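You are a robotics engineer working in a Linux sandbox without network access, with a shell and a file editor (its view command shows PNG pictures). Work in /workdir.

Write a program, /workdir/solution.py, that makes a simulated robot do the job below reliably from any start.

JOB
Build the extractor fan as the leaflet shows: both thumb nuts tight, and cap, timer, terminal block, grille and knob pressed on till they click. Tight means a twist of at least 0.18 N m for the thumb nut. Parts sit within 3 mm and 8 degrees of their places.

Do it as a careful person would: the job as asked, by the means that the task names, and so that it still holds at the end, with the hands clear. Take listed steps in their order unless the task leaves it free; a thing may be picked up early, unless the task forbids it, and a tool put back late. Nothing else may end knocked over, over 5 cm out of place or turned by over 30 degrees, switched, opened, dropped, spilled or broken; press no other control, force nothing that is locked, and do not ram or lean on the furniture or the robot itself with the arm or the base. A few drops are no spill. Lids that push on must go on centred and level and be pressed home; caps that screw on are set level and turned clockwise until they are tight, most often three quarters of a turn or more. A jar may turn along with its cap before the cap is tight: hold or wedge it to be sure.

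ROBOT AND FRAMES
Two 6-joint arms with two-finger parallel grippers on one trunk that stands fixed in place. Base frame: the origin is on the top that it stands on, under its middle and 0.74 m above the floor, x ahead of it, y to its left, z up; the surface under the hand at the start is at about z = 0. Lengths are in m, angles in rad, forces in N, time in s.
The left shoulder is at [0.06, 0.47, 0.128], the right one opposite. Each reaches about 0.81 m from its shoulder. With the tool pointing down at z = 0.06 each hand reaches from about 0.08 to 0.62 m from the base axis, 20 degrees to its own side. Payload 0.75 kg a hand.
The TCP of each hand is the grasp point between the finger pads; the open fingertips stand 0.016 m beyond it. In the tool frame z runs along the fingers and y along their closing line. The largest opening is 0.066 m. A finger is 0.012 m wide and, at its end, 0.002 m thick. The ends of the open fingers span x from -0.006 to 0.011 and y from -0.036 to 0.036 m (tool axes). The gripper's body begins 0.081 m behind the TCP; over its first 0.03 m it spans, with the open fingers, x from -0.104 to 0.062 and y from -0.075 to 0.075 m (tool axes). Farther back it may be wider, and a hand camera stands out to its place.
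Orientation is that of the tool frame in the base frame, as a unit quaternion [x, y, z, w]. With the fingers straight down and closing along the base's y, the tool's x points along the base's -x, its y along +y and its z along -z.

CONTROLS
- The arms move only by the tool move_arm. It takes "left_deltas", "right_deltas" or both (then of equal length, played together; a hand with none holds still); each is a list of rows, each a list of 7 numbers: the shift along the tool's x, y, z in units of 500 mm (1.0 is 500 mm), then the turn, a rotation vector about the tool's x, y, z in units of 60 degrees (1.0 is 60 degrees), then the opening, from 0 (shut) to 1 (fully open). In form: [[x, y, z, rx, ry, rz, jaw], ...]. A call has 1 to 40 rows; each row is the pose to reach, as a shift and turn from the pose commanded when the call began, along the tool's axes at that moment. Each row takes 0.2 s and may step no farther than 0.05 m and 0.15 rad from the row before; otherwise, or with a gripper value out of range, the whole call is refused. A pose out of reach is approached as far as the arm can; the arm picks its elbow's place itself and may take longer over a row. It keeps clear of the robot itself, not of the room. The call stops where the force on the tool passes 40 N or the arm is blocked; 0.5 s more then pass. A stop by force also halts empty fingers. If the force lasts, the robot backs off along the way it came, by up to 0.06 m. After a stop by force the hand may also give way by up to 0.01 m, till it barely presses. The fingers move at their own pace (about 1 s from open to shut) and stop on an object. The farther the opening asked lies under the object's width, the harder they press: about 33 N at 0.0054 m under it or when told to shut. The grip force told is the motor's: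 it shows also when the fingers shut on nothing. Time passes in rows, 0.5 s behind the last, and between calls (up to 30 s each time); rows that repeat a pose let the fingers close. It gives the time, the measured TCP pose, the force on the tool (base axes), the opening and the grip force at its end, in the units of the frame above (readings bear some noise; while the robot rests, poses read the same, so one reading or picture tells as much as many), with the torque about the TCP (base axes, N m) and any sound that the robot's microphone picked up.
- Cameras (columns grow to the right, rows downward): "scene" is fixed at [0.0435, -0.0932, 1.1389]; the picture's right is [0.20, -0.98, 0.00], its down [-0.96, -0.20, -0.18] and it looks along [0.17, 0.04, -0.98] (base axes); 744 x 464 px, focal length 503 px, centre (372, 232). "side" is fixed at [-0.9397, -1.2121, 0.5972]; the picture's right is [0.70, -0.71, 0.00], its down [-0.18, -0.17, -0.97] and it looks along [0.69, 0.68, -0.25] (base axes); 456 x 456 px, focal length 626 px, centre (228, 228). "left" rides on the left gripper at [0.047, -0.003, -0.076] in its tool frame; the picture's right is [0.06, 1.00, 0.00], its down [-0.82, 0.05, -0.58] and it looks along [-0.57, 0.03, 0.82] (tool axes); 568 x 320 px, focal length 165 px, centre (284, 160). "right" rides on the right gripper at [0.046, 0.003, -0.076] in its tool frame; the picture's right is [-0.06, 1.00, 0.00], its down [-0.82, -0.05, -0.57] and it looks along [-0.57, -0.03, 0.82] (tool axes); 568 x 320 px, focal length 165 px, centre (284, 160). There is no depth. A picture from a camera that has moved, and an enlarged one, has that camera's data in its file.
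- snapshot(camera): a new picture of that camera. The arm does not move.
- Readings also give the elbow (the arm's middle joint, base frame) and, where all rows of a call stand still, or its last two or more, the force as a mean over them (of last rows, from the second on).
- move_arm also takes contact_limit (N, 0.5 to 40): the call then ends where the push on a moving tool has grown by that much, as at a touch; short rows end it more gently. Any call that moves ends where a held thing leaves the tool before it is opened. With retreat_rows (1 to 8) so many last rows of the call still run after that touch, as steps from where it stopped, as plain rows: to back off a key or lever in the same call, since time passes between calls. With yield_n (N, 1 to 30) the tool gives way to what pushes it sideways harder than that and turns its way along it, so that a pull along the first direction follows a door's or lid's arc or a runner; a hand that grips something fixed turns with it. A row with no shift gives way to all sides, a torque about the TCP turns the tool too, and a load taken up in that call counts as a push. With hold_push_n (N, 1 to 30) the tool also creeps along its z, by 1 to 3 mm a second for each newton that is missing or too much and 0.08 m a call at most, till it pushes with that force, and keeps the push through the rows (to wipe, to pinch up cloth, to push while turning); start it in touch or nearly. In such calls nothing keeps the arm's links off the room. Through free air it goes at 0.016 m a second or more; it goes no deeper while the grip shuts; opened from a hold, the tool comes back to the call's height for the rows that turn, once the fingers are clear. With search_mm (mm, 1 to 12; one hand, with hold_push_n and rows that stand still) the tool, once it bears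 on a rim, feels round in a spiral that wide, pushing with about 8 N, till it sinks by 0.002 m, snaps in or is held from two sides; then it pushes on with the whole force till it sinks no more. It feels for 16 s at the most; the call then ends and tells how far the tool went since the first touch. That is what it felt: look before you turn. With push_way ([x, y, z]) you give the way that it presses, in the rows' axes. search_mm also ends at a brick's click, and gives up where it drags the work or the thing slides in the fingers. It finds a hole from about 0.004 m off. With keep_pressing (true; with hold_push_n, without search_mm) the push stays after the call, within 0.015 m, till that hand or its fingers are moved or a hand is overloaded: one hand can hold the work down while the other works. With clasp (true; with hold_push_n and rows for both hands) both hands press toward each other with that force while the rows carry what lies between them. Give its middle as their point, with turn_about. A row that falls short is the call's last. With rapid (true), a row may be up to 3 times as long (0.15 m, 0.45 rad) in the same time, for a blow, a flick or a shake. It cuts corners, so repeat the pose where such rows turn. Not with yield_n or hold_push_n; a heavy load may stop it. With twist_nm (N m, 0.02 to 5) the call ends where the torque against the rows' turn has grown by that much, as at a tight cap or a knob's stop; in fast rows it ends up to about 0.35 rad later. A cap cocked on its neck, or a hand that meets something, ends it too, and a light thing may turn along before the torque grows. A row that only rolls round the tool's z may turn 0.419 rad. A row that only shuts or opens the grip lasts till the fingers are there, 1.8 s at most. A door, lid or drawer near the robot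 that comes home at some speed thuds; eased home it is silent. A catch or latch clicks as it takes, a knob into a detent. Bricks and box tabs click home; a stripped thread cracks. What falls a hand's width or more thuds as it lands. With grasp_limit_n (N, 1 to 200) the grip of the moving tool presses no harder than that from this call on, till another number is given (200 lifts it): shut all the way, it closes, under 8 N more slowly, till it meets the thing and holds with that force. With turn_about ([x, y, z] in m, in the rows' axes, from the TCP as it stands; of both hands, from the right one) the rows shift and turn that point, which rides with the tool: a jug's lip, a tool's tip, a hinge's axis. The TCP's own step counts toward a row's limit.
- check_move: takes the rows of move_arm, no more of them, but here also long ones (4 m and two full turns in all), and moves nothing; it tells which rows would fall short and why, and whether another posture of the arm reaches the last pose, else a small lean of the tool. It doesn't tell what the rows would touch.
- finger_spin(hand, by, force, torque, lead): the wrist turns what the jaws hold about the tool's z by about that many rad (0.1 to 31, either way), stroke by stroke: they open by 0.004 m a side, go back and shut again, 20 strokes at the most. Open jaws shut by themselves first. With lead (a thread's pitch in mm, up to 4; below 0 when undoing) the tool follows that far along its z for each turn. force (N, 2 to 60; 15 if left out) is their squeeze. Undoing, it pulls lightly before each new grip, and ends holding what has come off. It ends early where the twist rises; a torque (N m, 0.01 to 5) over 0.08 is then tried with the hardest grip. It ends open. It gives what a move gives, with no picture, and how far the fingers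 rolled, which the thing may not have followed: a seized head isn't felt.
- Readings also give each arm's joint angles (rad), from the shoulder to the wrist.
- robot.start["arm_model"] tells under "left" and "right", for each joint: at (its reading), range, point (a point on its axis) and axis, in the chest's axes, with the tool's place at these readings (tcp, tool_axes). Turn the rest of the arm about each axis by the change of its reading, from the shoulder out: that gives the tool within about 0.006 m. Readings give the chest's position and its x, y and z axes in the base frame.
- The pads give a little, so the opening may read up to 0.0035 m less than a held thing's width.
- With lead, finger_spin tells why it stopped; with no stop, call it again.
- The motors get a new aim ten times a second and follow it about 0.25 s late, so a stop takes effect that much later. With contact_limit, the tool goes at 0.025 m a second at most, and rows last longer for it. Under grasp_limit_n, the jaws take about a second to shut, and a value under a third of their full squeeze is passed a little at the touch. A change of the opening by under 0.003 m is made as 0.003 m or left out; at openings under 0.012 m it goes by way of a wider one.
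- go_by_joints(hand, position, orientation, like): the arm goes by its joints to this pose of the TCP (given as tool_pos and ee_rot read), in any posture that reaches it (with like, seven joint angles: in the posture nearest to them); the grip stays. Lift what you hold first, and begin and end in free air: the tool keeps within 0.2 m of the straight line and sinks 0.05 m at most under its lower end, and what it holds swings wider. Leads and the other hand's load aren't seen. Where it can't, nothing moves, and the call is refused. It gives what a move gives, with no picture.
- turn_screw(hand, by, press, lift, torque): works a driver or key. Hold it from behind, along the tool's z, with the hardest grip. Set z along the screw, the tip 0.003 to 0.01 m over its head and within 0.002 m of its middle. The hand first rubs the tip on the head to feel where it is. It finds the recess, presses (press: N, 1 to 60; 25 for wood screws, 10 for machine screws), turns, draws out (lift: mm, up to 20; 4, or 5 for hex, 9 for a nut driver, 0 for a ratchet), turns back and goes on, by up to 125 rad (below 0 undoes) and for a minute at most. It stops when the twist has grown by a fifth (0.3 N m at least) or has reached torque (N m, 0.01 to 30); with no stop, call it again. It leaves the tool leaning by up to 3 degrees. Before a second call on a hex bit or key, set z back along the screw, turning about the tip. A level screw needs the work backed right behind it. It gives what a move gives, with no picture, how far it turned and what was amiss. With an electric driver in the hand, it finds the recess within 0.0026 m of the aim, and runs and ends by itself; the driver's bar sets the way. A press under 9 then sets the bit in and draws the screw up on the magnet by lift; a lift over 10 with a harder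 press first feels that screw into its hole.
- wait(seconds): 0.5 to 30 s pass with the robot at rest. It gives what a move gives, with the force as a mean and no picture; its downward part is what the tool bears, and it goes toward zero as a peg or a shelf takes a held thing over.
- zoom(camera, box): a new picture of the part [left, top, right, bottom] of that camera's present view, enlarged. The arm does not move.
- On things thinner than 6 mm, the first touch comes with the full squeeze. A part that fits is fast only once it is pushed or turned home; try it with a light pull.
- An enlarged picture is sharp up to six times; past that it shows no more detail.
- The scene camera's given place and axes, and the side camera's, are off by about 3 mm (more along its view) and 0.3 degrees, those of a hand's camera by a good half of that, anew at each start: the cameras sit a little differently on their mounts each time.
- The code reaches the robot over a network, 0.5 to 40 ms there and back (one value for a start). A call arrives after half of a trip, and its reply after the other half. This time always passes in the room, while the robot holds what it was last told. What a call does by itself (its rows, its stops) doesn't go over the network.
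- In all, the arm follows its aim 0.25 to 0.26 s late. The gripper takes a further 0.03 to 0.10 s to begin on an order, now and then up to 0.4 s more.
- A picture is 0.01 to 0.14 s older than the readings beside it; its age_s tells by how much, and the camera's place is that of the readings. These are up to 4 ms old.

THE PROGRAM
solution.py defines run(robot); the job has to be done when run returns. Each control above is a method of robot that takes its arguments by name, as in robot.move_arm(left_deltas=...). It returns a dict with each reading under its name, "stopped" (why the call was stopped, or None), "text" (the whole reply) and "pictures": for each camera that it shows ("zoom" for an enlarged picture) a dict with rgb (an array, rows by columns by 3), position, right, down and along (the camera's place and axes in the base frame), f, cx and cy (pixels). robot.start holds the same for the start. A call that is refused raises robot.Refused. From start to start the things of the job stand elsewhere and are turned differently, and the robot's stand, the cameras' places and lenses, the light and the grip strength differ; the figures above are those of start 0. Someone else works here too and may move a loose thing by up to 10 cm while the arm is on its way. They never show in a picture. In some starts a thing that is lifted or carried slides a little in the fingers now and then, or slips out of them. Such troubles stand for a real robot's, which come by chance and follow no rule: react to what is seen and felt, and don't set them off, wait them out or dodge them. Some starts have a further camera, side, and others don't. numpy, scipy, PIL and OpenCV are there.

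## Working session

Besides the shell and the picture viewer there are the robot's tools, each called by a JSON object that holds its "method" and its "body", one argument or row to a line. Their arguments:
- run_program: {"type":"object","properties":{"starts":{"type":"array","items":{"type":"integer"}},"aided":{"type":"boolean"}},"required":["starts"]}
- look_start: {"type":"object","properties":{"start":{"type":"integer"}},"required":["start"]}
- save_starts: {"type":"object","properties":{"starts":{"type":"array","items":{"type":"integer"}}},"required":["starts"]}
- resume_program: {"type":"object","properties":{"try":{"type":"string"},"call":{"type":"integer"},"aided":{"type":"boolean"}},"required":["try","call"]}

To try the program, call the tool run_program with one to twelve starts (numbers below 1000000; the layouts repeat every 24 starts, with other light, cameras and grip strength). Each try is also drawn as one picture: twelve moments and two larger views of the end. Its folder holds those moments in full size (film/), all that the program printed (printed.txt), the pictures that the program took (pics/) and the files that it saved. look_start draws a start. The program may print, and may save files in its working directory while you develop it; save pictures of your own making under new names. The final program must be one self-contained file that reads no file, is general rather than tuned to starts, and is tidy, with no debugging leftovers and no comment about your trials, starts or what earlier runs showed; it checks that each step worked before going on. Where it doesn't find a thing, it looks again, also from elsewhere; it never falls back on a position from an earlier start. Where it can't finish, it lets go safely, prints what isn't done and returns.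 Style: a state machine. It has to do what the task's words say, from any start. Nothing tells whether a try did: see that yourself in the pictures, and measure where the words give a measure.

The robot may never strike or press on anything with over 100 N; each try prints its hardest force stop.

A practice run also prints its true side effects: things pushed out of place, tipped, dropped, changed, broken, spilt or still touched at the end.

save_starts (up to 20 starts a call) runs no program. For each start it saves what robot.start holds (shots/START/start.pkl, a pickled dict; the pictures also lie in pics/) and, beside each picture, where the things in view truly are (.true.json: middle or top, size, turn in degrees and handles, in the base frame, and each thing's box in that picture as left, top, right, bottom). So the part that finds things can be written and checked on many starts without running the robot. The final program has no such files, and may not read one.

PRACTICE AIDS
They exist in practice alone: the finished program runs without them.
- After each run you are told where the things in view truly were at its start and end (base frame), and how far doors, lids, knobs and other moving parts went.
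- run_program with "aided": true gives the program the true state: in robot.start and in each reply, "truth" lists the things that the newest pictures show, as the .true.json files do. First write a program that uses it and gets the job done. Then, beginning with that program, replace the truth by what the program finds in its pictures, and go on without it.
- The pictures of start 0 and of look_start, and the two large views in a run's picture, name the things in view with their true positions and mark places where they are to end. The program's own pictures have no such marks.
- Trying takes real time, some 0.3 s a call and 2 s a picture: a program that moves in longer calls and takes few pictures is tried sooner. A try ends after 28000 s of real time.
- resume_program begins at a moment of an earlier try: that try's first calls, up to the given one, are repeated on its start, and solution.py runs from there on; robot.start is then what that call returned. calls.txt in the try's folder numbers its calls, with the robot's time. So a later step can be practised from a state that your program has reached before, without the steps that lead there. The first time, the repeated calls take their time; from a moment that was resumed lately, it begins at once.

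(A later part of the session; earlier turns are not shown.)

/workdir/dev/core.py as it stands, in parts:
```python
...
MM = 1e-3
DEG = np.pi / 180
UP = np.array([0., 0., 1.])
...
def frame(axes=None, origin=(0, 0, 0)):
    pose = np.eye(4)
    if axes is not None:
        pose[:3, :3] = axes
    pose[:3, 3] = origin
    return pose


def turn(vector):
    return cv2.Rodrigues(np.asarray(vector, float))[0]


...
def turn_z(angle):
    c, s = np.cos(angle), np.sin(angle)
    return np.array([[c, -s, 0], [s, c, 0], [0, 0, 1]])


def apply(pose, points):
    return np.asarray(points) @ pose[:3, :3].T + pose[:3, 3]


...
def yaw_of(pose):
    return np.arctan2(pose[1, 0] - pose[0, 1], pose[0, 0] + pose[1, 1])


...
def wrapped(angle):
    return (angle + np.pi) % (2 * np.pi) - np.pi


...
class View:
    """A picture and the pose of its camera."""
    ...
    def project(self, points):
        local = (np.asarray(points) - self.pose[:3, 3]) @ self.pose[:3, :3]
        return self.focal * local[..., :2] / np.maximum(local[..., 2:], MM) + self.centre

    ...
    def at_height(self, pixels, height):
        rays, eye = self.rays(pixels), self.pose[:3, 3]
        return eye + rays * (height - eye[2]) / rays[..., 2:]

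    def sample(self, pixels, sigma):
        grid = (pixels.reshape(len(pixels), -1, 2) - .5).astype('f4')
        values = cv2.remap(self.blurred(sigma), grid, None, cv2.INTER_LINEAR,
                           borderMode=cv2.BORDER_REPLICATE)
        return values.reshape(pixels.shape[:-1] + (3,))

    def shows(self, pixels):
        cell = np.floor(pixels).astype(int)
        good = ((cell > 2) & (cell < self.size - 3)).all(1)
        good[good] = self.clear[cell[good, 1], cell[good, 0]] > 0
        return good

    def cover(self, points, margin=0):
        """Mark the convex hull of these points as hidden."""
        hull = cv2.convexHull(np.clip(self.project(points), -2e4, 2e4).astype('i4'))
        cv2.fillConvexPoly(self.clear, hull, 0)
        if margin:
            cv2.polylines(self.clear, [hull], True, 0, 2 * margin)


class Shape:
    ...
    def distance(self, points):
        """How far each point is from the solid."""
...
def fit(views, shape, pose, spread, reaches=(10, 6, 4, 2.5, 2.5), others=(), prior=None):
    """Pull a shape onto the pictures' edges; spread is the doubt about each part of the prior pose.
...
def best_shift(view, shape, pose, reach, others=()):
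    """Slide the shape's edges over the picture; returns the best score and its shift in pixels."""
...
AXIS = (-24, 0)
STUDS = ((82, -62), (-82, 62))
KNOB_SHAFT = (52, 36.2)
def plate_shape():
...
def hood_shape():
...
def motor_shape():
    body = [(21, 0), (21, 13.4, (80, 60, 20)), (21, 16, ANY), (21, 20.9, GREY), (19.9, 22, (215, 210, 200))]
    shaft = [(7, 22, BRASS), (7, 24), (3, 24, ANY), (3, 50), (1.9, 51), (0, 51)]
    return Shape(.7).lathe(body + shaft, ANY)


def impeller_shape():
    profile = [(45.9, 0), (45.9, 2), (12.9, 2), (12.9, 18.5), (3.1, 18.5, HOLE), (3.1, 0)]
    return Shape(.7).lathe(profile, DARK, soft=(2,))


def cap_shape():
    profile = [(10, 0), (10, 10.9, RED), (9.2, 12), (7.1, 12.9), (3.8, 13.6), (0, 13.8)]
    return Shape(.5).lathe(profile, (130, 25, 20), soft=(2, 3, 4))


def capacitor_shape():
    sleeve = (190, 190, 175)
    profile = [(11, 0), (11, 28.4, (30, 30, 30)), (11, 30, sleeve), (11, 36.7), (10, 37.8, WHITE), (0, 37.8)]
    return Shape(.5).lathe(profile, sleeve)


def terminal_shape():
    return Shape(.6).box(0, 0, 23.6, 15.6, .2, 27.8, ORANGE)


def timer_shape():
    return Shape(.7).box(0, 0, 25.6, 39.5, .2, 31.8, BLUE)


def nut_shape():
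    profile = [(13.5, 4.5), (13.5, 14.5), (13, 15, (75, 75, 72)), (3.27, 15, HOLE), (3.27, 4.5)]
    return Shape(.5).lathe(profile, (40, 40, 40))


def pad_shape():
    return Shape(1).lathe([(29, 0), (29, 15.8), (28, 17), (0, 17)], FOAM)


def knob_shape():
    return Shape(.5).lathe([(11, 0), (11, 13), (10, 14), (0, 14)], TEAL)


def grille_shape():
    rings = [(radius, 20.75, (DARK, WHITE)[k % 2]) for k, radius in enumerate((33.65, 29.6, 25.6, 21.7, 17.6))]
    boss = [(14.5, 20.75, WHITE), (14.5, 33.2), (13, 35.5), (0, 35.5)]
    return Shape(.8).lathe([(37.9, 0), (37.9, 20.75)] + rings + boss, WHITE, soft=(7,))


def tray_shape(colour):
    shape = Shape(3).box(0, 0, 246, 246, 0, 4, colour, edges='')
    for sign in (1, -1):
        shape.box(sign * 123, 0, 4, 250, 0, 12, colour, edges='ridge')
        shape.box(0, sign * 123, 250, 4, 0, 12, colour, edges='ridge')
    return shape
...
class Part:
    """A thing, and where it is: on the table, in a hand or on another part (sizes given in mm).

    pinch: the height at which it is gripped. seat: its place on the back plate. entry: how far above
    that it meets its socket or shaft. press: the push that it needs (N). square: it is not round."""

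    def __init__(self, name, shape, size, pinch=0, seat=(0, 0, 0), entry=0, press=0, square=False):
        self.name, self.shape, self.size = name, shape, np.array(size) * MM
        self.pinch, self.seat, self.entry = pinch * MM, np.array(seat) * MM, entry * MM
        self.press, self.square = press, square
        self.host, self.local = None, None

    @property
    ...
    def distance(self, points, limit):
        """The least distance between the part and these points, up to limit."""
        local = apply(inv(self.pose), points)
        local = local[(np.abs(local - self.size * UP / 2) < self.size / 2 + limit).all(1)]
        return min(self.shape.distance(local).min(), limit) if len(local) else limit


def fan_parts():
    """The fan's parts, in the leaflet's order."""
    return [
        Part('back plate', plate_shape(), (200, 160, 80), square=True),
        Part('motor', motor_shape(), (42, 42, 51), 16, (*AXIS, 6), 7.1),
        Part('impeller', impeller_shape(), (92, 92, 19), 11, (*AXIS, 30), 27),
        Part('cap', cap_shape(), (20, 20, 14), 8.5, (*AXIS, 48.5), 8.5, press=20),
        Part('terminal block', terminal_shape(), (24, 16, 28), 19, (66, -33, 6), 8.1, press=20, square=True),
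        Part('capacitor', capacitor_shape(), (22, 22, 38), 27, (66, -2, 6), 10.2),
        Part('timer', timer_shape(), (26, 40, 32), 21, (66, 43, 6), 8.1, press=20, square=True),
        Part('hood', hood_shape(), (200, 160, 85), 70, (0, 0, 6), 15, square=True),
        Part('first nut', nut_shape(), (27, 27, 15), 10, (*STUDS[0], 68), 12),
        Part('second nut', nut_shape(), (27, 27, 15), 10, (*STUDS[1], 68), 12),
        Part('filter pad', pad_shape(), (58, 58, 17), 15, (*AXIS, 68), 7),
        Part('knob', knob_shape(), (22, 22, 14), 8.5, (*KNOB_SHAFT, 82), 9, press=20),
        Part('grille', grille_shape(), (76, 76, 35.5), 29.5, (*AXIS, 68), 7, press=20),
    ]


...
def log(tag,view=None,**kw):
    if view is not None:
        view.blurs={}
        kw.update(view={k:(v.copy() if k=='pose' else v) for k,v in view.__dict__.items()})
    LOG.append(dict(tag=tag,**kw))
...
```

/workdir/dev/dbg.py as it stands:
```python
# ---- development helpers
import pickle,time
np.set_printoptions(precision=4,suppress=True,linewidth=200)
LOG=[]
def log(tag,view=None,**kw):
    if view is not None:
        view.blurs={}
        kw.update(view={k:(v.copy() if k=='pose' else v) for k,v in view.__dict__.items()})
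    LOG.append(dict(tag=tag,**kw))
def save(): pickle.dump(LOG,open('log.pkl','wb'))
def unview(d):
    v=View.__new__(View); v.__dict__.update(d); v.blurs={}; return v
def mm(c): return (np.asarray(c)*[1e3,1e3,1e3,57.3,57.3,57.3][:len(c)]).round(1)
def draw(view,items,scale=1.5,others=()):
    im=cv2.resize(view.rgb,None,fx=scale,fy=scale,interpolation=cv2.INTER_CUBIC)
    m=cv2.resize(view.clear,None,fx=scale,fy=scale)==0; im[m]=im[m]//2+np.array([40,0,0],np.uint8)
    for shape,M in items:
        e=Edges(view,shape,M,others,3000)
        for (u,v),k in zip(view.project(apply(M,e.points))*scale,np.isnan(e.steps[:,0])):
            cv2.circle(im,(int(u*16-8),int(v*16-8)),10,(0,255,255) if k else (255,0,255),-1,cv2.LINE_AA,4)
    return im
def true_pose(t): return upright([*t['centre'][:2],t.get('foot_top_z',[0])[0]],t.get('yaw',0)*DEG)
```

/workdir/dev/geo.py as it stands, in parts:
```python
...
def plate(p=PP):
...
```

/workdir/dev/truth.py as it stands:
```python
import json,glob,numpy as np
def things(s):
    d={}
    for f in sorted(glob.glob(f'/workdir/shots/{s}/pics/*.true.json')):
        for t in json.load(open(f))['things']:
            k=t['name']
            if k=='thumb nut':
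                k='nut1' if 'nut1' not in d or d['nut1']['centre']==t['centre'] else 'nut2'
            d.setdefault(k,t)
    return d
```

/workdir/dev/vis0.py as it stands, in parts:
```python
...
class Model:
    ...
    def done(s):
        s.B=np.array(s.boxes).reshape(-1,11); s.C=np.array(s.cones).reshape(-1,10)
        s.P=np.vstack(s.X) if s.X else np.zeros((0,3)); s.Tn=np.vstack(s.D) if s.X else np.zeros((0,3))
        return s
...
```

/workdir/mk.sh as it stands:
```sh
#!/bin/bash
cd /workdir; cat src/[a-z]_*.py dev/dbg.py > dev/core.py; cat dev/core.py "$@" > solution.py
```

View /tmp/a.png

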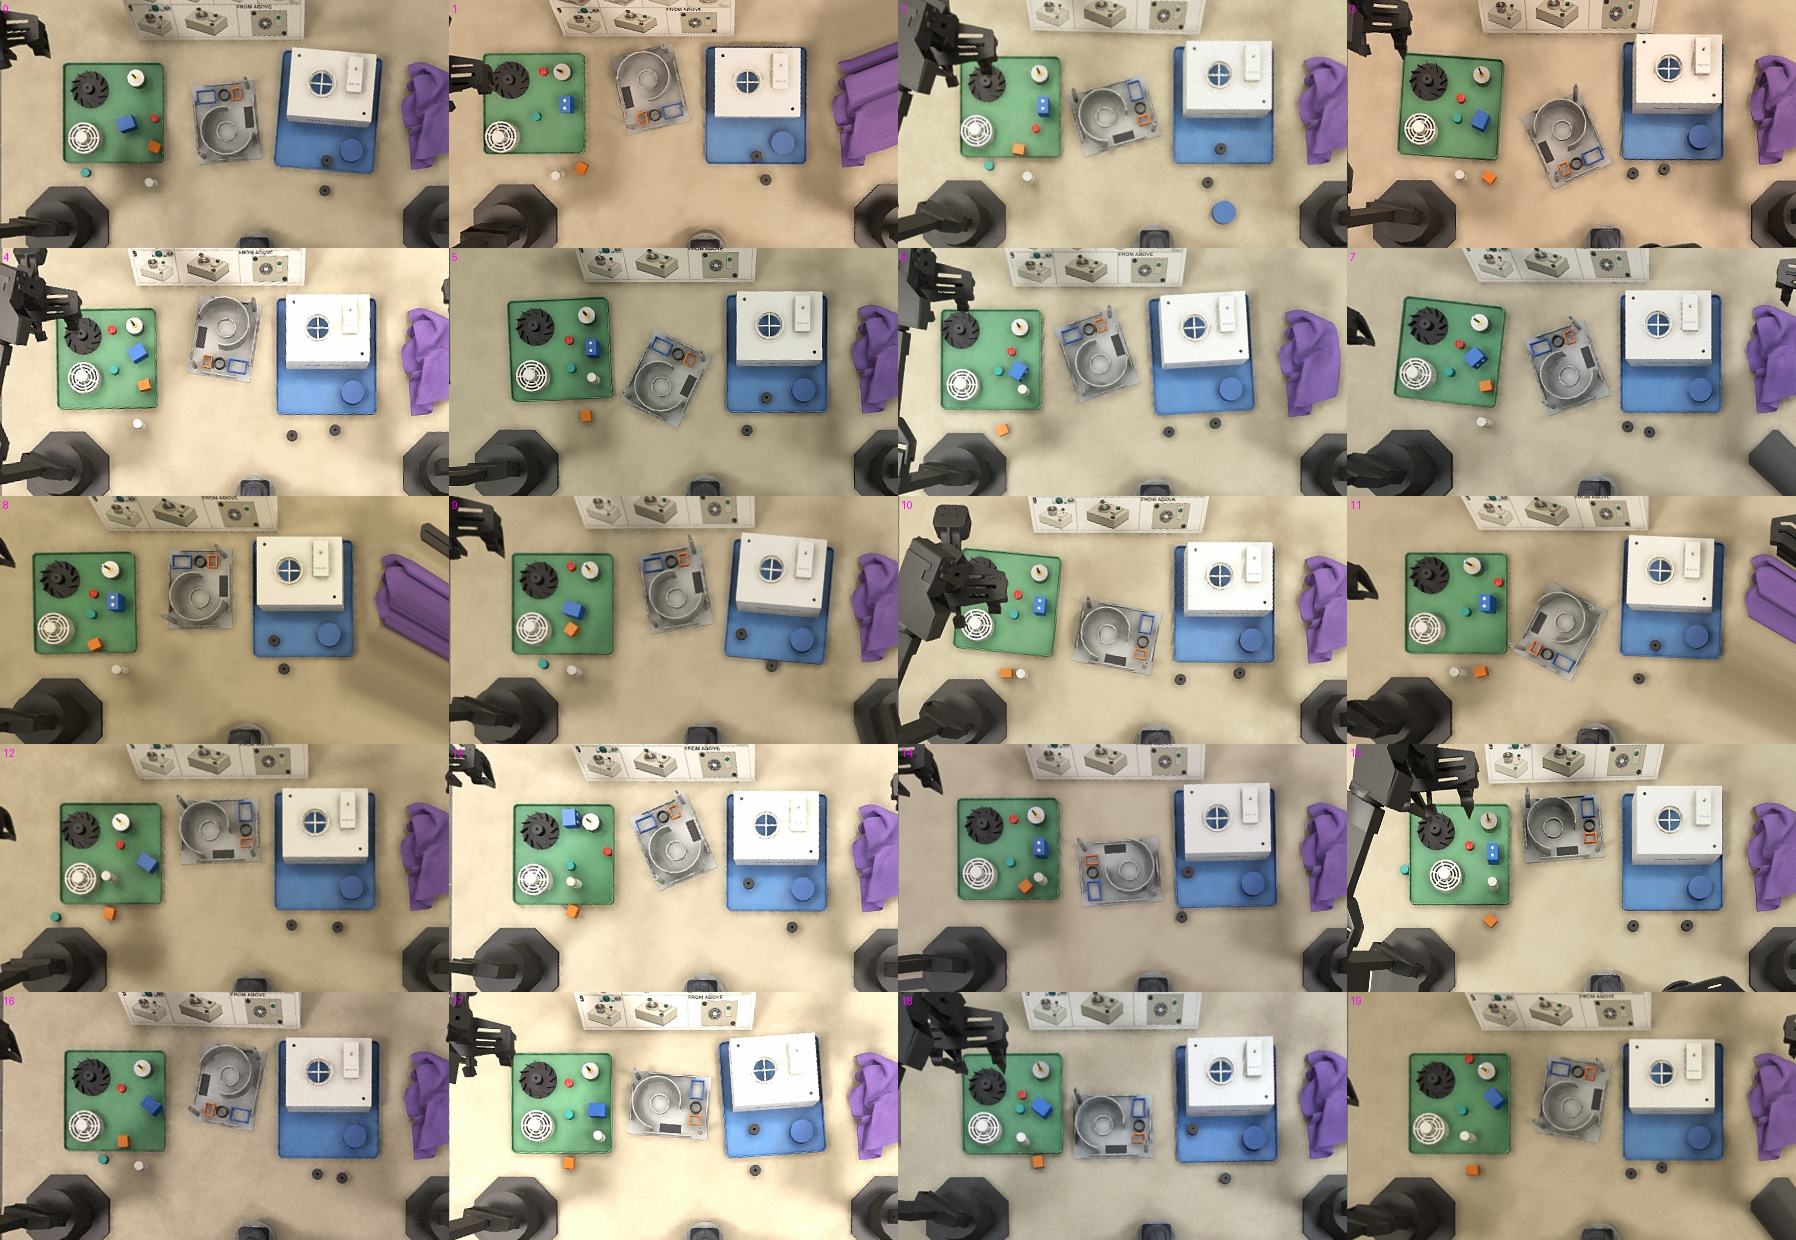

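```bash
cd /workdir/dev; cat > t17.py <<'E'
from core import *
from truth import things
R={}
for s in range(20):
    st=pickle.load(open(f'../shots/{s}/start.pkl','rb')); v=View(st['pictures']['scene']); T=things(s)
    def col(c,z,r0,r1):
        a=np.linspace(0,6.28,24); P=np.array([[c[0]+r*np.cos(t),c[1]+r*np.sin(t),z] for r in np.linspace(r0,r1,4) for t in a]); return np.median(v.sample(v.project(P)[None],.3)[0],0)
    tb=col([.17,.1],0,.0,.12)
    row={'table':tb}
    for n,z,r0,r1 in [('fan back plate',.006,.02,.07),('fan hood',.066,.055,.075),('green parts tray',.004,.05,.11),('impeller',.01,.01,.035),('fan motor',.026,.01,.016),('round grille',.038,0,.008),('spinner cap',.016,0,.004),('timer knob',.016,0,.004),('capacitor',.04,0,.004),('filter pad',.02,0,.02),('nut1',.016,.006,.008),('terminal block',.018,0,.005),('timer module',.032,0,.008)]:
        if n in T: row[n]=col(T[n]['centre'],z,r0,r1)
    row['blue tray']=col([.27,T['fan hood']['centre'][1]+.02],.004,0,.03)
    for k,c in row.items(): R.setdefault(k,[]).append((c,tb))
    print(s,tb.round(),row['fan hood'].round(),row['fan back plate'].round(),row['capacitor'].round(),row['filter pad'].round(),row['blue tray'].round())
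f=lambda c:np.array([np.log(c+15).mean(),np.log(c[0]+15)-np.log(c[1]+15),np.log(c[2]+15)-np.log(c[1]+15)])
for k,l in R.items():
    a=np.array([f(c) for c,t in l]); b=np.array([f(c)-f(t) for c,t in l]); n=np.array([c/t*[200,185,150] for c,t in l])
    print('%-16s'%k,np.median(n,0).round(),'raw sd',a.std(0).round(2),'rel sd',b.std(0).round(2),'max',np.abs(b-np.median(b,0)).max(0).round(2))
E
python t17.py
```

```text
0 [192. 173. 144.] [231. 222. 207.] [138. 130. 125.] [194. 184. 165.] [ 73.  97. 145.] [ 82. 120. 163.]
1 [209. 184. 148.] [243. 229. 214.] [155. 140. 128.] [227. 211. 192.] [101. 125. 171.] [112. 143. 182.]
2 [215. 203. 169.] [241. 242. 234.] [155. 152. 143.] [237. 234. 221.] [102. 136. 188.] [108. 148. 190.]
3 [185. 161. 133.] [254. 238. 220.] [158. 138. 127.] [238. 216. 192.] [ 81. 101. 145.] [115. 145. 185.]
4 [244. 226. 195.] [255. 255. 254.] [181. 175. 169.] [253. 252. 242.] [107. 140. 200.] [132. 178. 232.]
5 [180. 168. 140.] [220. 219. 206.] [125. 126. 117.] [208. 205. 190.] [ 65.  91. 135.] [ 84. 122. 164.]
6 [208. 199. 171.] [245. 248. 243.] [158. 155. 152.] [241. 242. 232.] [ 97. 135. 196.] [107. 156. 209.]
7 [194. 184. 160.] [235. 233. 227.] [145. 145. 143.] [217. 214. 203.] [ 78. 108. 162.] [ 99. 145. 195.]
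8 [180. 160. 120.] [238. 227. 199.] [134. 127. 108.] [145. 131. 102.] [ 80. 105. 144.] [ 91. 125. 157.]
9 [191. 174. 141.] [228. 222. 209.] [136. 132. 120.] [204. 195. 176.] [ 76. 102. 146.] [ 95. 133. 174.]
10 [218. 206. 175.] [254. 255. 251.] [150. 147. 137.] [235. 234. 221.] [ 88. 118. 169.] [123. 165. 213.]
11 [188. 180. 155.] [245. 238. 223.] [153. 147. 135.] [209. 200. 180.] [ 72.  95. 139.] [ 98. 138. 180.]
12 [190. 171. 135.] [232. 223. 201.] [134. 127. 115.] [239. 230. 208.] [ 71.  94. 135.] [ 87. 122. 160.]
13 [244. 228. 196.] [255. 255. 255.] [183. 176. 169.] [250. 241. 223.] [103. 139. 199.] [129. 179. 232.]
14 [185. 172. 152.] [225. 221. 219.] [129. 127. 128.] [192. 185. 178.] [ 74. 101. 155.] [ 94. 134. 186.]
15 [218. 206. 175.] [238. 238. 232.] [118. 113. 105.] [236. 234. 223.] [ 87. 117. 167.] [107. 151. 198.]
16 [192. 174. 149.] [230. 221. 210.] [140. 136. 133.] [204. 194. 181.] [ 71.  96. 146.] [ 83. 124. 173.]
17 [253. 249. 213.] [254. 254. 254.] [181. 176. 173.] [254. 254. 255.] [106. 143. 208.] [132. 183. 242.]
18 [192. 185. 167.] [241. 244. 246.] [125. 128. 130.] [233. 238. 236.] [ 73. 105. 166.] [104. 149. 208.]
19 [186. 169. 137.] [231. 225. 207.] [125. 122. 110.] [225. 219. 201.] [ 66.  90. 132.] [ 88. 126. 168.]
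table            [200. 185. 150.] raw sd [0.11 0.03 0.04] rel sd [0. 0. 0.] max [0. 0. 0.]
fan back plate   [144. 140. 128.] raw sd [0.12 0.03 0.04] rel sd [0.08 0.02 0.02] max [0.29 0.05 0.05]
fan hood         [240. 235. 215.] raw sd [0.05 0.02 0.04] rel sd [0.07 0.01 0.02] max [0.18 0.04 0.05]
green parts tray [101. 144. 104.] raw sd [0.14 0.03 0.02] rel sd [0.02 0.03 0.01] max [0.04 0.07 0.02]
impeller         [63. 62. 58.] raw sd [0.15 0.03 0.04] rel sd [0.08 0.02 0.02] max [0.19 0.06 0.04]
fan motor        [210. 202. 180.] raw sd [0.12 0.03 0.07] rel sd [0.09 0.02 0.05] max [0.23 0.05 0.2 ]
round grille     [242. 236. 216.] raw sd [0.14 0.02 0.05] rel sd [0.12 0.02 0.03] max [0.45 0.05 0.07]
spinner cap      [206.  76.  65.] raw sd [0.21 0.15 0.1 ] rel sd [0.17 0.15 0.08] max [0.62 0.6  0.31]
timer knob       [ 80. 168. 148.] raw sd [0.27 0.09 0.05] rel sd [0.21 0.09 0.03] max [0.82 0.24 0.1 ]
capacitor        [217. 210. 190.] raw sd [0.14 0.03 0.05] rel sd [0.1  0.02 0.03] max [0.31 0.05 0.06]
filter pad       [ 80. 107. 151.] raw sd [0.13 0.03 0.03] rel sd [0.07 0.02 0.02] max [0.14 0.05 0.04]
nut1             [78. 75. 69.] raw sd [0.13 0.03 0.05] rel sd [0.08 0.02 0.03] max [0.19 0.05 0.05]
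terminal block   [214. 125.  53.] raw sd [0.19 0.08 0.12] rel sd [0.14 0.07 0.11] max [0.3  0.15 0.23]
timer module     [ 82. 128. 189.] raw sd [0.22 0.1  0.05] rel sd [0.16 0.1  0.05] max [0.61 0.32 0.13]
blue tray        [102. 143. 181.] raw sd [0.12 0.03 0.03] rel sd [0.05 0.03 0.03] max [0.15 0.07 0.06]
```

```bash
cd /workdir; cat > src/e_parts.py <<'E'
# ---------------------------------------------------------------- what is known of the things

QUARTER_X, QUARTER_Y = turn([np.pi / 2, 0, 0]), turn([0, np.pi / 2, 0])


class Part:
    """A thing, and where it is: on the table, in a hand or on another part (sizes given in mm).

    pinch: the height at which it is gripped. seat: its place on the back plate. entry: how far above
    that it meets its socket or shaft. sides: how many ways round it looks alike (0: it is round)."""

    def __init__(self, name, shape, colour, size, pinch=0, seat=(0, 0, 0), entry=0, sides=0, clicks=False):
        self.name, self.shape, self.colour, self.size = name, shape, colour, np.array(size) * MM
        self.pinch, self.seat, self.entry = pinch * MM, np.array(seat) * MM, entry * MM
        self.sides, self.clicks = sides, clicks
        self.host, self.local = None, None

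    @property
    def pose(self):
        return self.local if self.host is None else self.host.pose @ self.local

    def put(self, pose, host=None):
        self.host, self.local = host, pose if host is None else inv(host.pose) @ pose

    @property
    def middle(self):
        return apply(self.pose, self.size * UP / 2)

    def corners(self, margin=0., pose=None):
        signs = np.array(list(itertools.product((-1, 1), repeat=3)))
        return apply(self.pose if pose is None else pose, signs * (self.size / 2 + margin) + self.size * UP / 2)

    def distances(self, points, limit):
        """How far these points are from the part, up to limit."""
        local = apply(inv(self.pose), points)
        near = (np.abs(local - self.size * UP / 2) < self.size / 2 + limit).all(1)
        distances = np.full(len(points), limit)
        if near.any():
            distances[near] = np.minimum(self.shape.distance(local[near]), limit)
        return distances

    def resting(self, spot, axes):
        """The pose in which it rests on this spot, turned as these axes tell."""
        middle = spot + np.abs(axes[2]) @ self.size / 2 * UP
        return frame(axes, middle - axes[:, 2] * self.size[2] / 2)

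    def attitudes(self):
        """The turns in which to look for it."""
        if not self.sides:
            return [np.eye(3)]
        leans = [np.eye(3), QUARTER_X, QUARTER_Y] if self.sides == 2 else [np.eye(3)]
        step = 15 if self.sides == 2 else 5
        return [turn_z(yaw * DEG) @ lean for lean in leans for yaw in range(0, 360 // self.sides, step)]


def fan_parts():
    """The fan's parts, in the leaflet's order."""
    return [
        Part('back plate', plate_shape(), (144, 140, 128), (200, 160, 80), 6, sides=1),
        Part('motor', motor_shape(), (210, 202, 180), (42, 42, 51), 16, (*AXIS, 6), 7.1),
        Part('impeller', impeller_shape(), (63, 62, 58), (92, 92, 19), 11, (*AXIS, 30), 27),
        Part('cap', cap_shape(), (206, 72, 62), (20, 20, 14), 8.5, (*AXIS, 48.5), 8.5, clicks=True),
        Part('terminal block', terminal_shape(), (220, 125, 50), (24, 16, 28), 19, (66, -33, 6), 8.1, 2, True),
        Part('capacitor', capacitor_shape(), (220, 213, 193), (22, 22, 38), 27, (66, -2, 6), 10.2),
        Part('timer', timer_shape(), (75, 120, 189), (26, 40, 32), 21, (66, 43, 6), 8.1, 2, True),
        Part('hood', hood_shape(), (240, 235, 215), (200, 160, 85), 70, (0, 0, 6), 15, 1),
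        Part('first nut', nut_shape(), (75, 73, 68), (27, 27, 15), 10, (*STUDS[0], 68), 12),
        Part('second nut', nut_shape(), (75, 73, 68), (27, 27, 15), 10, (*STUDS[1], 68), 12),
        Part('filter pad', pad_shape(), (80, 107, 151), (58, 58, 17), 15, (*AXIS, 68), 7),
        Part('knob', knob_shape(), (75, 168, 148), (22, 22, 14), 8.5, (*KNOB_SHAFT, 82), 9, clicks=True),
        Part('grille', grille_shape(), (225, 220, 200), (76, 76, 35.5), 29.5, (*AXIS, 68), 7, clicks=True),
    ]


def trays():
    return [Part(name, tray_shape(colour), colour, (250, 250, 12), 4, sides=4)
            for name, colour in (('green tray', (101, 144, 104)), ('blue tray', (100, 140, 180)))]


# ---------------------------------------------------------------- finding things

TABLE = (200, 185, 150)
CELL = .002
FIELD = np.stack(np.meshgrid(np.arange(.03, .55, CELL), np.arange(-.42, .62, CELL), 0., indexing='ij'), -1)[:, :, 0]


def tone(rgb):
    """Brightness and two colour ratios, all as logarithms."""
    log = np.log(np.asarray(rgb, 'f4') + 15)
    return np.stack([log.mean(-1), log[..., 0] - log[..., 1], log[..., 2] - log[..., 1]], -1)


def likeness(tones, colour):
    wanted = tone(colour)
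    spread = .05 + .22 * norm(wanted[1:])
    return np.exp(-.5 * np.square((tones - wanted) / [.35, spread, spread]).sum(-1))


def tint_of(view):
    """What the light and the camera add to each tone, judged by the table's top."""
    tones = tone(view.rgb[::4, ::4]).reshape(-1, 3) - tone(TABLE)
    table = tones[(np.abs(tones) < [.45, .12, .15]).all(1)]
    return np.median(table, 0) if len(table) > 200 else np.zeros(3)


def likely_spots(view, part, count):
    """Where the picture shows a patch of the part's size and colour: (score, spot), the best first."""
    sizes = np.sort(part.size)[1:] if part.sides == 2 else part.size[:2]
    inner = min(sizes) / 2 - .003
    outer = (norm(sizes) if part.sides else sizes[0]) / 2 + .003
    pixels = view.project(FIELD + (part.pinch + .005) * UP)
    rgb = view.sample(pixels, .7)
    seen = view.shows(pixels.reshape(-1, 2)).reshape(rgb.shape[:2])
    alike = (likeness(tone(rgb) - view.tint, part.colour) * seen).astype('f4')
    disc = cv2.getStructuringElement(cv2.MORPH_ELLIPSE, (2 * int(inner / CELL) + 1,) * 2)
    fill = cv2.filter2D(alike, -1, disc / disc.sum(), borderType=cv2.BORDER_CONSTANT)
    contrast = 0
    for way in (turn_z(k * np.pi / 6)[:2, 0] / CELL for k in range(12)):
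        a, b = (np.roll(rgb, np.round(way * radius).astype(int), (0, 1)) for radius in (inner, outer))
        step = np.abs(a - b).sum(-1) / ((a + b).sum(-1) / 2 + 180)
        contrast = contrast + step / (step + .06) / 12
    score, spots = fill * contrast ** 2, []
    for _ in range(count):
        cell = np.unravel_index(score.argmax(), score.shape)
        spots.append((score[cell], FIELD[cell]))
        score[norm(FIELD - FIELD[cell], axis=2) < outer] = 0
    return [(score, spot) for score, spot in spots if score > max(.03, .3 * spots[0][0])]


def recognise(view, part, spot, reach, others=()):
    """The best fit of the part within about reach of this spot, in any attitude: (score, pose)."""
    pixels = reach * view.focal / norm(view.pose[:3, 3] - spot)
    guesses = []
    for axes in part.attitudes():
        pose = part.resting(spot, axes)
        score, shift = best_shift(view, part.shape, pose, pixels, others)
        height = part.pinch + spot[2]
        pixel = view.project(spot + part.pinch * UP)
        change = view.at_height(pixel + shift, height) - view.at_height(pixel, height)
        guesses.append((score, frame(axes, pose[:3, 3] + change)))
    guesses.sort(key=lambda guess: -guess[0])
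    fits = [fit([view], part.shape, pose, (.01, .01, .002, .002, .002, .2), (8, 6, 4, 3, 2.5, 2.5), others)
            for _, pose in guesses[:4]]
    pose, score, _ = max(fits, key=lambda result: result[1])
    return score, pose


def search(view, part, others=(), count=4):
    """The places where the picture may show the part: (score, pose), the best first."""
    reach = .06 if part.size[0] > .1 else .008
    found = []
    for patch, spot in likely_spots(view, part, 2 if part.size[0] > .1 else count):
        score, pose = recognise(view, part, spot + .002 * UP, reach, others)
        found.append((score * np.sqrt(patch), pose))
    return sorted(found, key=lambda result: -result[0])


E
./mk.sh /dev/null; cd dev; cat > t18.py <<'E'
from core import *
from truth import things
import sys
N={'back plate':'fan back plate','motor':'fan motor','cap':'spinner cap','timer':'timer module','hood':'fan hood','knob':'timer knob','grille':'round grille','green tray':'green parts tray','first nut':'nut1','second nut':'nut2'}
for s in eval(sys.argv[1]):
    st=pickle.load(open(f'../shots/{s}/start.pkl','rb')); v=View(st['pictures']['scene']); v.tint=tint_of(v); T=things(s); t0=time.time()
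    P=sorted(fan_parts()+trays(),key=lambda p:(p.name!='hood',-p.size[0]*p.size[1])); out=[]; done=[]
    for p in P:
        r=search(v,p,[(q.shape,q.pose) for q in done if q.name=='hood' and 'tray' in p.name])
        if not r: out.append(p.name+' NONE'); continue
        p.put(r[0][1]); done.append(p)
        if 'tray' not in p.name: v.cover(p.corners(-.002*(p.sides==0)) if p.name!='back plate' else apply(p.pose,np.array([(a*.1,b*.08,0) for a in(1,-1) for b in(1,-1)])))
        ts=[T[k] for k in (('nut1','nut2') if 'nut' in p.name else (N.get(p.name,p.name),)) if k in T]
        e=min([norm(p.middle[:2]-t['centre'][:2]) for t in ts],default=0)/MM
        ey=wrapped(yaw_of(p.pose)-ts[0]['yaw']*DEG)/DEG if p.sides==1 else 0
        out.append('%s %.2f/%.2f %d%s%s'%(p.name.split()[0][:4],r[0][0],r[1][0] if len(r)>1 else 0,e,' y%.1f'%ey if p.sides==1 else '',' ****' if e>14 or abs(ey)>3 else ''))
    print(s,'%.0fs'%(time.time()-t0),' | '.join(out))
E
python t18.py "range(0,10)" > /tmp/o1 & python t18.py "range(10,20)" > /tmp/o2; wait; cat /tmp/o1 /tmp/o2
```

```text
0 13s hood 0.63/0.14 6 y0.2 | gree 0.39/0.00 10 | blue 0.28/0.00 0 | back 0.31/0.05 8 y0.1 | impe 0.57/0.08 7 | gril 0.64/0.00 7 | filt 0.39/0.10 6 | moto 0.40/0.13 6 | time 0.54/0.21 7 | firs 0.67/0.43 6 | seco 0.43/0.21 7 | capa 0.53/0.14 6 | knob 0.41/0.00 8 | cap 0.54/0.00 6 | term 0.53/0.00 6
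1 11s hood 0.36/0.15 1 y-0.1 | gree 0.32/0.06 0 | blue 0.36/0.00 0 | back 0.18/0.04 0 y0.7 | impe 0.29/0.00 3 | gril 0.47/0.00 3 | filt 0.31/0.10 2 | moto 0.36/0.10 3 | time 0.40/0.17 2 | firs 0.33/0.23 1 | seco 0.23/0.10 1 | capa 0.25/0.17 3 | knob 0.36/0.00 2 | cap 0.50/0.00 3 | term 0.42/0.00 4
2 11s hood 0.51/0.09 6 y-0.1 | gree 0.25/0.00 0 | blue 0.32/0.06 0 | back 0.21/0.04 6 y-0.1 | impe 0.23/0.04 8 | gril 0.55/0.00 8 | filt 0.40/0.07 7 | moto 0.39/0.12 9 | time 0.29/0.10 8 | firs 0.38/0.20 7 | seco 0.28/0.20 7 | capa 0.44/0.12 8 | knob 0.35/0.00 6 | cap 0.43/0.00 8 | term 0.24/0.10 8
3 11s hood 0.58/0.11 6 y-0.2 | gree 0.36/0.00 0 | blue 0.31/0.00 0 | back 0.33/0.04 4 y0.5 | impe 0.60/0.00 8 | gril 0.59/0.00 7 | filt 0.45/0.14 6 | moto 0.42/0.11 9 | time 0.70/0.21 7 | firs 0.51/0.48 5 | seco 0.48/0.22 5 | capa 0.44/0.15 6 | knob 0.43/0.00 7 | cap 0.60/0.00 7 | term 0.57/0.00 6
4 11s hood 0.50/0.12 2 y-0.0 | gree 0.26/0.00 0 | blue 0.26/0.03 0 | back 0.18/0.04 3 y-0.1 | impe 0.19/0.00 1 | gril 0.51/0.00 1 | filt 0.28/0.09 2 | moto 0.34/0.09 1 | time 0.40/0.18 2 | firs 0.23/0.22 3 | seco 0.22/0.13 2 | capa 0.35/0.12 1 | knob 0.23/0.00 1 | cap 0.39/0.00 2 | term 0.37/0.00 0
5 11s hood 0.54/0.12 5 y-0.0 | gree 0.27/0.00 0 | blue 0.32/0.03 0 | back 0.33/0.04 4 y0.0 | impe 0.59/0.00 5 | gril 0.62/0.00 4 | filt 0.50/0.12 5 | moto 0.43/0.14 6 | time 0.56/0.23 4 | firs 0.67/0.40 4 | seco 0.40/0.15 5 | capa 0.63/0.16 5 | knob 0.43/0.00 4 | cap 0.66/0.00 5 | term 0.56/0.00 4
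6 10s hood 0.57/0.13 5 y0.4 | gree 0.33/0.00 0 | blue 0.27/0.04 0 | back 0.32/0.04 6 y-0.2 | impe 0.52/0.08 4 | gril 0.63/0.00 4 | filt 0.51/0.10 5 | moto 0.44/0.15 4 | time 0.55/0.16 4 | firs 0.63/0.54 5 | seco 0.54/0.20 6 | capa 0.62/0.26 4 | knob 0.39/0.00 4 | cap 0.59/0.00 4 | term 0.36/0.00 4
7 8s hood 0.53/0.12 6 y0.2 | gree 0.41/0.00 7 | blue 0.35/0.04 0 | back 0.33/0.00 6 y0.0 | impe 0.58/0.00 12 | gril 0.59/0.00 10 | filt 0.45/0.13 7 | moto 0.41/0.10 13 | time 0.57/0.25 10 | firs 0.62/0.59 5 | seco 0.59/0.22 6 | capa 0.48/0.13 6 | knob 0.46/0.00 10 | cap 0.59/0.00 11 | term 0.42/0.00 10
8 11s hood 0.53/0.11 14 y0.1 **** | gree 0.38/0.00 0 | blue 0.29/0.04 0 | back 0.34/0.06 13 y0.2 | impe 0.51/0.10 19 **** | gril 0.58/0.00 18 **** | filt 0.52/0.13 14 **** | moto 0.34/0.18 18 **** | time 0.47/0.26 17 **** | firs 0.54/0.48 12 | seco 0.48/0.18 14 **** | capa 0.40/0.16 13 | knob 0.41/0.00 17 **** | cap 0.62/0.00 18 **** | term 0.49/0.00 17 ****
9 11s hood 0.50/0.09 3 y0.1 | gree 0.35/0.00 0 | blue 0.33/0.00 0 | back 0.31/0.05 3 y-0.3 | impe 0.59/0.00 5 | gril 0.60/0.00 4 | filt 0.52/0.12 2 | moto 0.40/0.10 5 | time 0.56/0.20 4 | firs 0.50/0.28 2 | seco 0.28/0.17 4 | capa 0.52/0.14 2 | knob 0.55/0.00 3 | cap 0.57/0.00 5 | term 0.54/0.00 3
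10 13s hood 0.54/0.09 2 y-0.1 | gree 0.24/0.00 0 | blue 0.26/0.05 0 | back 0.21/0.06 2 y0.1 | impeller NONE | gril 0.47/0.00 1 | filt 0.38/0.08 2 | moto 0.33/0.10 1 | time 0.34/0.18 1 | firs 0.29/0.28 3 | seco 0.28/0.14 4 | capa 0.42/0.17 1 | knob 0.31/0.00 0 | cap 0.46/0.00 1 | term 0.37/0.00 1
11 10s hood 0.52/0.08 7 y-0.2 | gree 0.35/0.00 0 | blue 0.29/0.00 0 | back 0.31/0.00 7 y-0.1 | impe 0.47/0.00 12 | gril 0.53/0.00 12 | filt 0.47/0.11 8 | moto 0.37/0.08 12 | time 0.48/0.22 11 | firs 0.46/0.44 9 | seco 0.44/0.13 7 | capa 0.34/0.14 8 | knob 0.46/0.00 11 | cap 0.59/0.00 11 | term 0.50/0.00 9
12 11s hood 0.52/0.14 4 y0.1 | gree 0.37/0.00 0 | blue 0.34/0.00 0 | back 0.29/0.05 4 y0.4 | impe 0.54/0.00 7 | gril 0.59/0.00 7 | filt 0.42/0.10 4 | moto 0.36/0.10 8 | time 0.55/0.23 5 | firs 0.64/0.63 4 | seco 0.63/0.24 3 | capa 0.57/0.15 7 | knob 0.48/0.00 5 | cap 0.57/0.00 7 | term 0.53/0.00 4
13 10s hood 0.56/0.16 4 y-0.1 | gree 0.39/0.00 4 | blue 0.32/0.00 0 | back 0.27/0.05 6 y-0.3 | impe 0.42/0.00 3 | gril 0.54/0.00 3 | filt 0.35/0.12 3 | moto 0.45/0.10 1 | time 0.20/0.17 644 **** | firs 0.49/0.48 3 | seco 0.48/0.15 3 | capa 0.42/0.19 1 | knob 0.32/0.00 2 | cap 0.50/0.00 2 | term 0.66/0.00 5
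14 11s hood 0.48/0.09 2 y0.2 | gree 0.22/0.00 2 | blue 0.32/0.00 0 | back 0.33/0.07 1 y0.3 | impe 0.61/0.00 3 | gril 0.60/0.00 3 | filt 0.55/0.12 2 | moto 0.41/0.13 3 | time 0.50/0.25 1 | firs 0.55/0.42 1 | seco 0.42/0.15 1 | capa 0.59/0.16 2 | knob 0.44/0.00 2 | cap 0.60/0.00 3 | term 0.55/0.00 2
15 13s hood 0.62/0.10 5 y0.1 | gree 0.31/0.10 0 | blue 0.30/0.04 0 | back 0.34/0.05 6 y0.9 | impe 0.48/0.11 4 | gril 0.61/0.05 4 | filt 0.45/0.07 4 | moto 0.39/0.11 4 | time 0.55/0.22 4 | firs 0.56/0.53 5 | seco 0.53/0.22 4 | capa 0.61/0.23 3 | knob 0.39/0.21 5 | cap 0.59/0.00 4 | term 0.58/0.00 4
16 8s hood 0.54/0.12 5 y-0.2 | gree 0.42/0.00 0 | blue 0.42/0.00 0 | back 0.33/0.00 6 y-0.6 | impe 0.64/0.00 4 | gril 0.59/0.00 3 | filt 0.38/0.14 5 | moto 0.44/0.11 4 | time 0.64/0.20 4 | firs 0.69/0.67 4 | seco 0.67/0.21 4 | capa 0.44/0.17 3 | knob 0.44/0.00 4 | cap 0.55/0.00 4 | term 0.53/0.00 4
17 11s hood 0.44/0.21 4 y0.2 | gree 0.26/0.00 6 | blue 0.28/0.04 0 | back 0.34/0.04 3 y0.4 | impe 0.61/0.00 4 | gril 0.55/0.03 3 | filt 0.50/0.10 4 | moto 0.44/0.13 3 | time 0.64/0.14 4 | firs 0.56/0.46 3 | seco 0.46/0.27 4 | capa 0.59/0.21 3 | knob 0.48/0.00 3 | cap 0.57/0.00 4 | term 0.57/0.00 3
18 9s hood 0.57/0.09 1 y0.2 | gree 0.27/0.00 0 | blue 0.32/0.00 0 | back 0.31/0.00 5 y1.0 | impe 0.59/0.11 5 | gril 0.65/0.00 5 | filt 0.43/0.12 0 | moto 0.38/0.12 4 | time 0.53/0.23 5 | firs 0.49/0.33 2 | seco 0.33/0.21 672 **** | capa 0.59/0.21 4 | knob 0.49/0.00 5 | cap 0.62/0.00 5 | term 0.56/0.00 6
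19 10s hood 0.57/0.12 4 y0.0 | gree 0.36/0.00 0 | blue 0.31/0.00 0 | back 0.30/0.06 6 y-0.2 | impe 0.62/0.00 4 | gril 0.59/0.05 4 | filt 0.43/0.13 4 | moto 0.42/0.11 4 | time 0.57/0.22 4 | firs 0.64/0.60 5 | seco 0.60/0.12 5 | capa 0.62/0.22 4 | knob 0.48/0.00 4 | cap 0.53/0.00 4 | term 0.53/0.00 5
```

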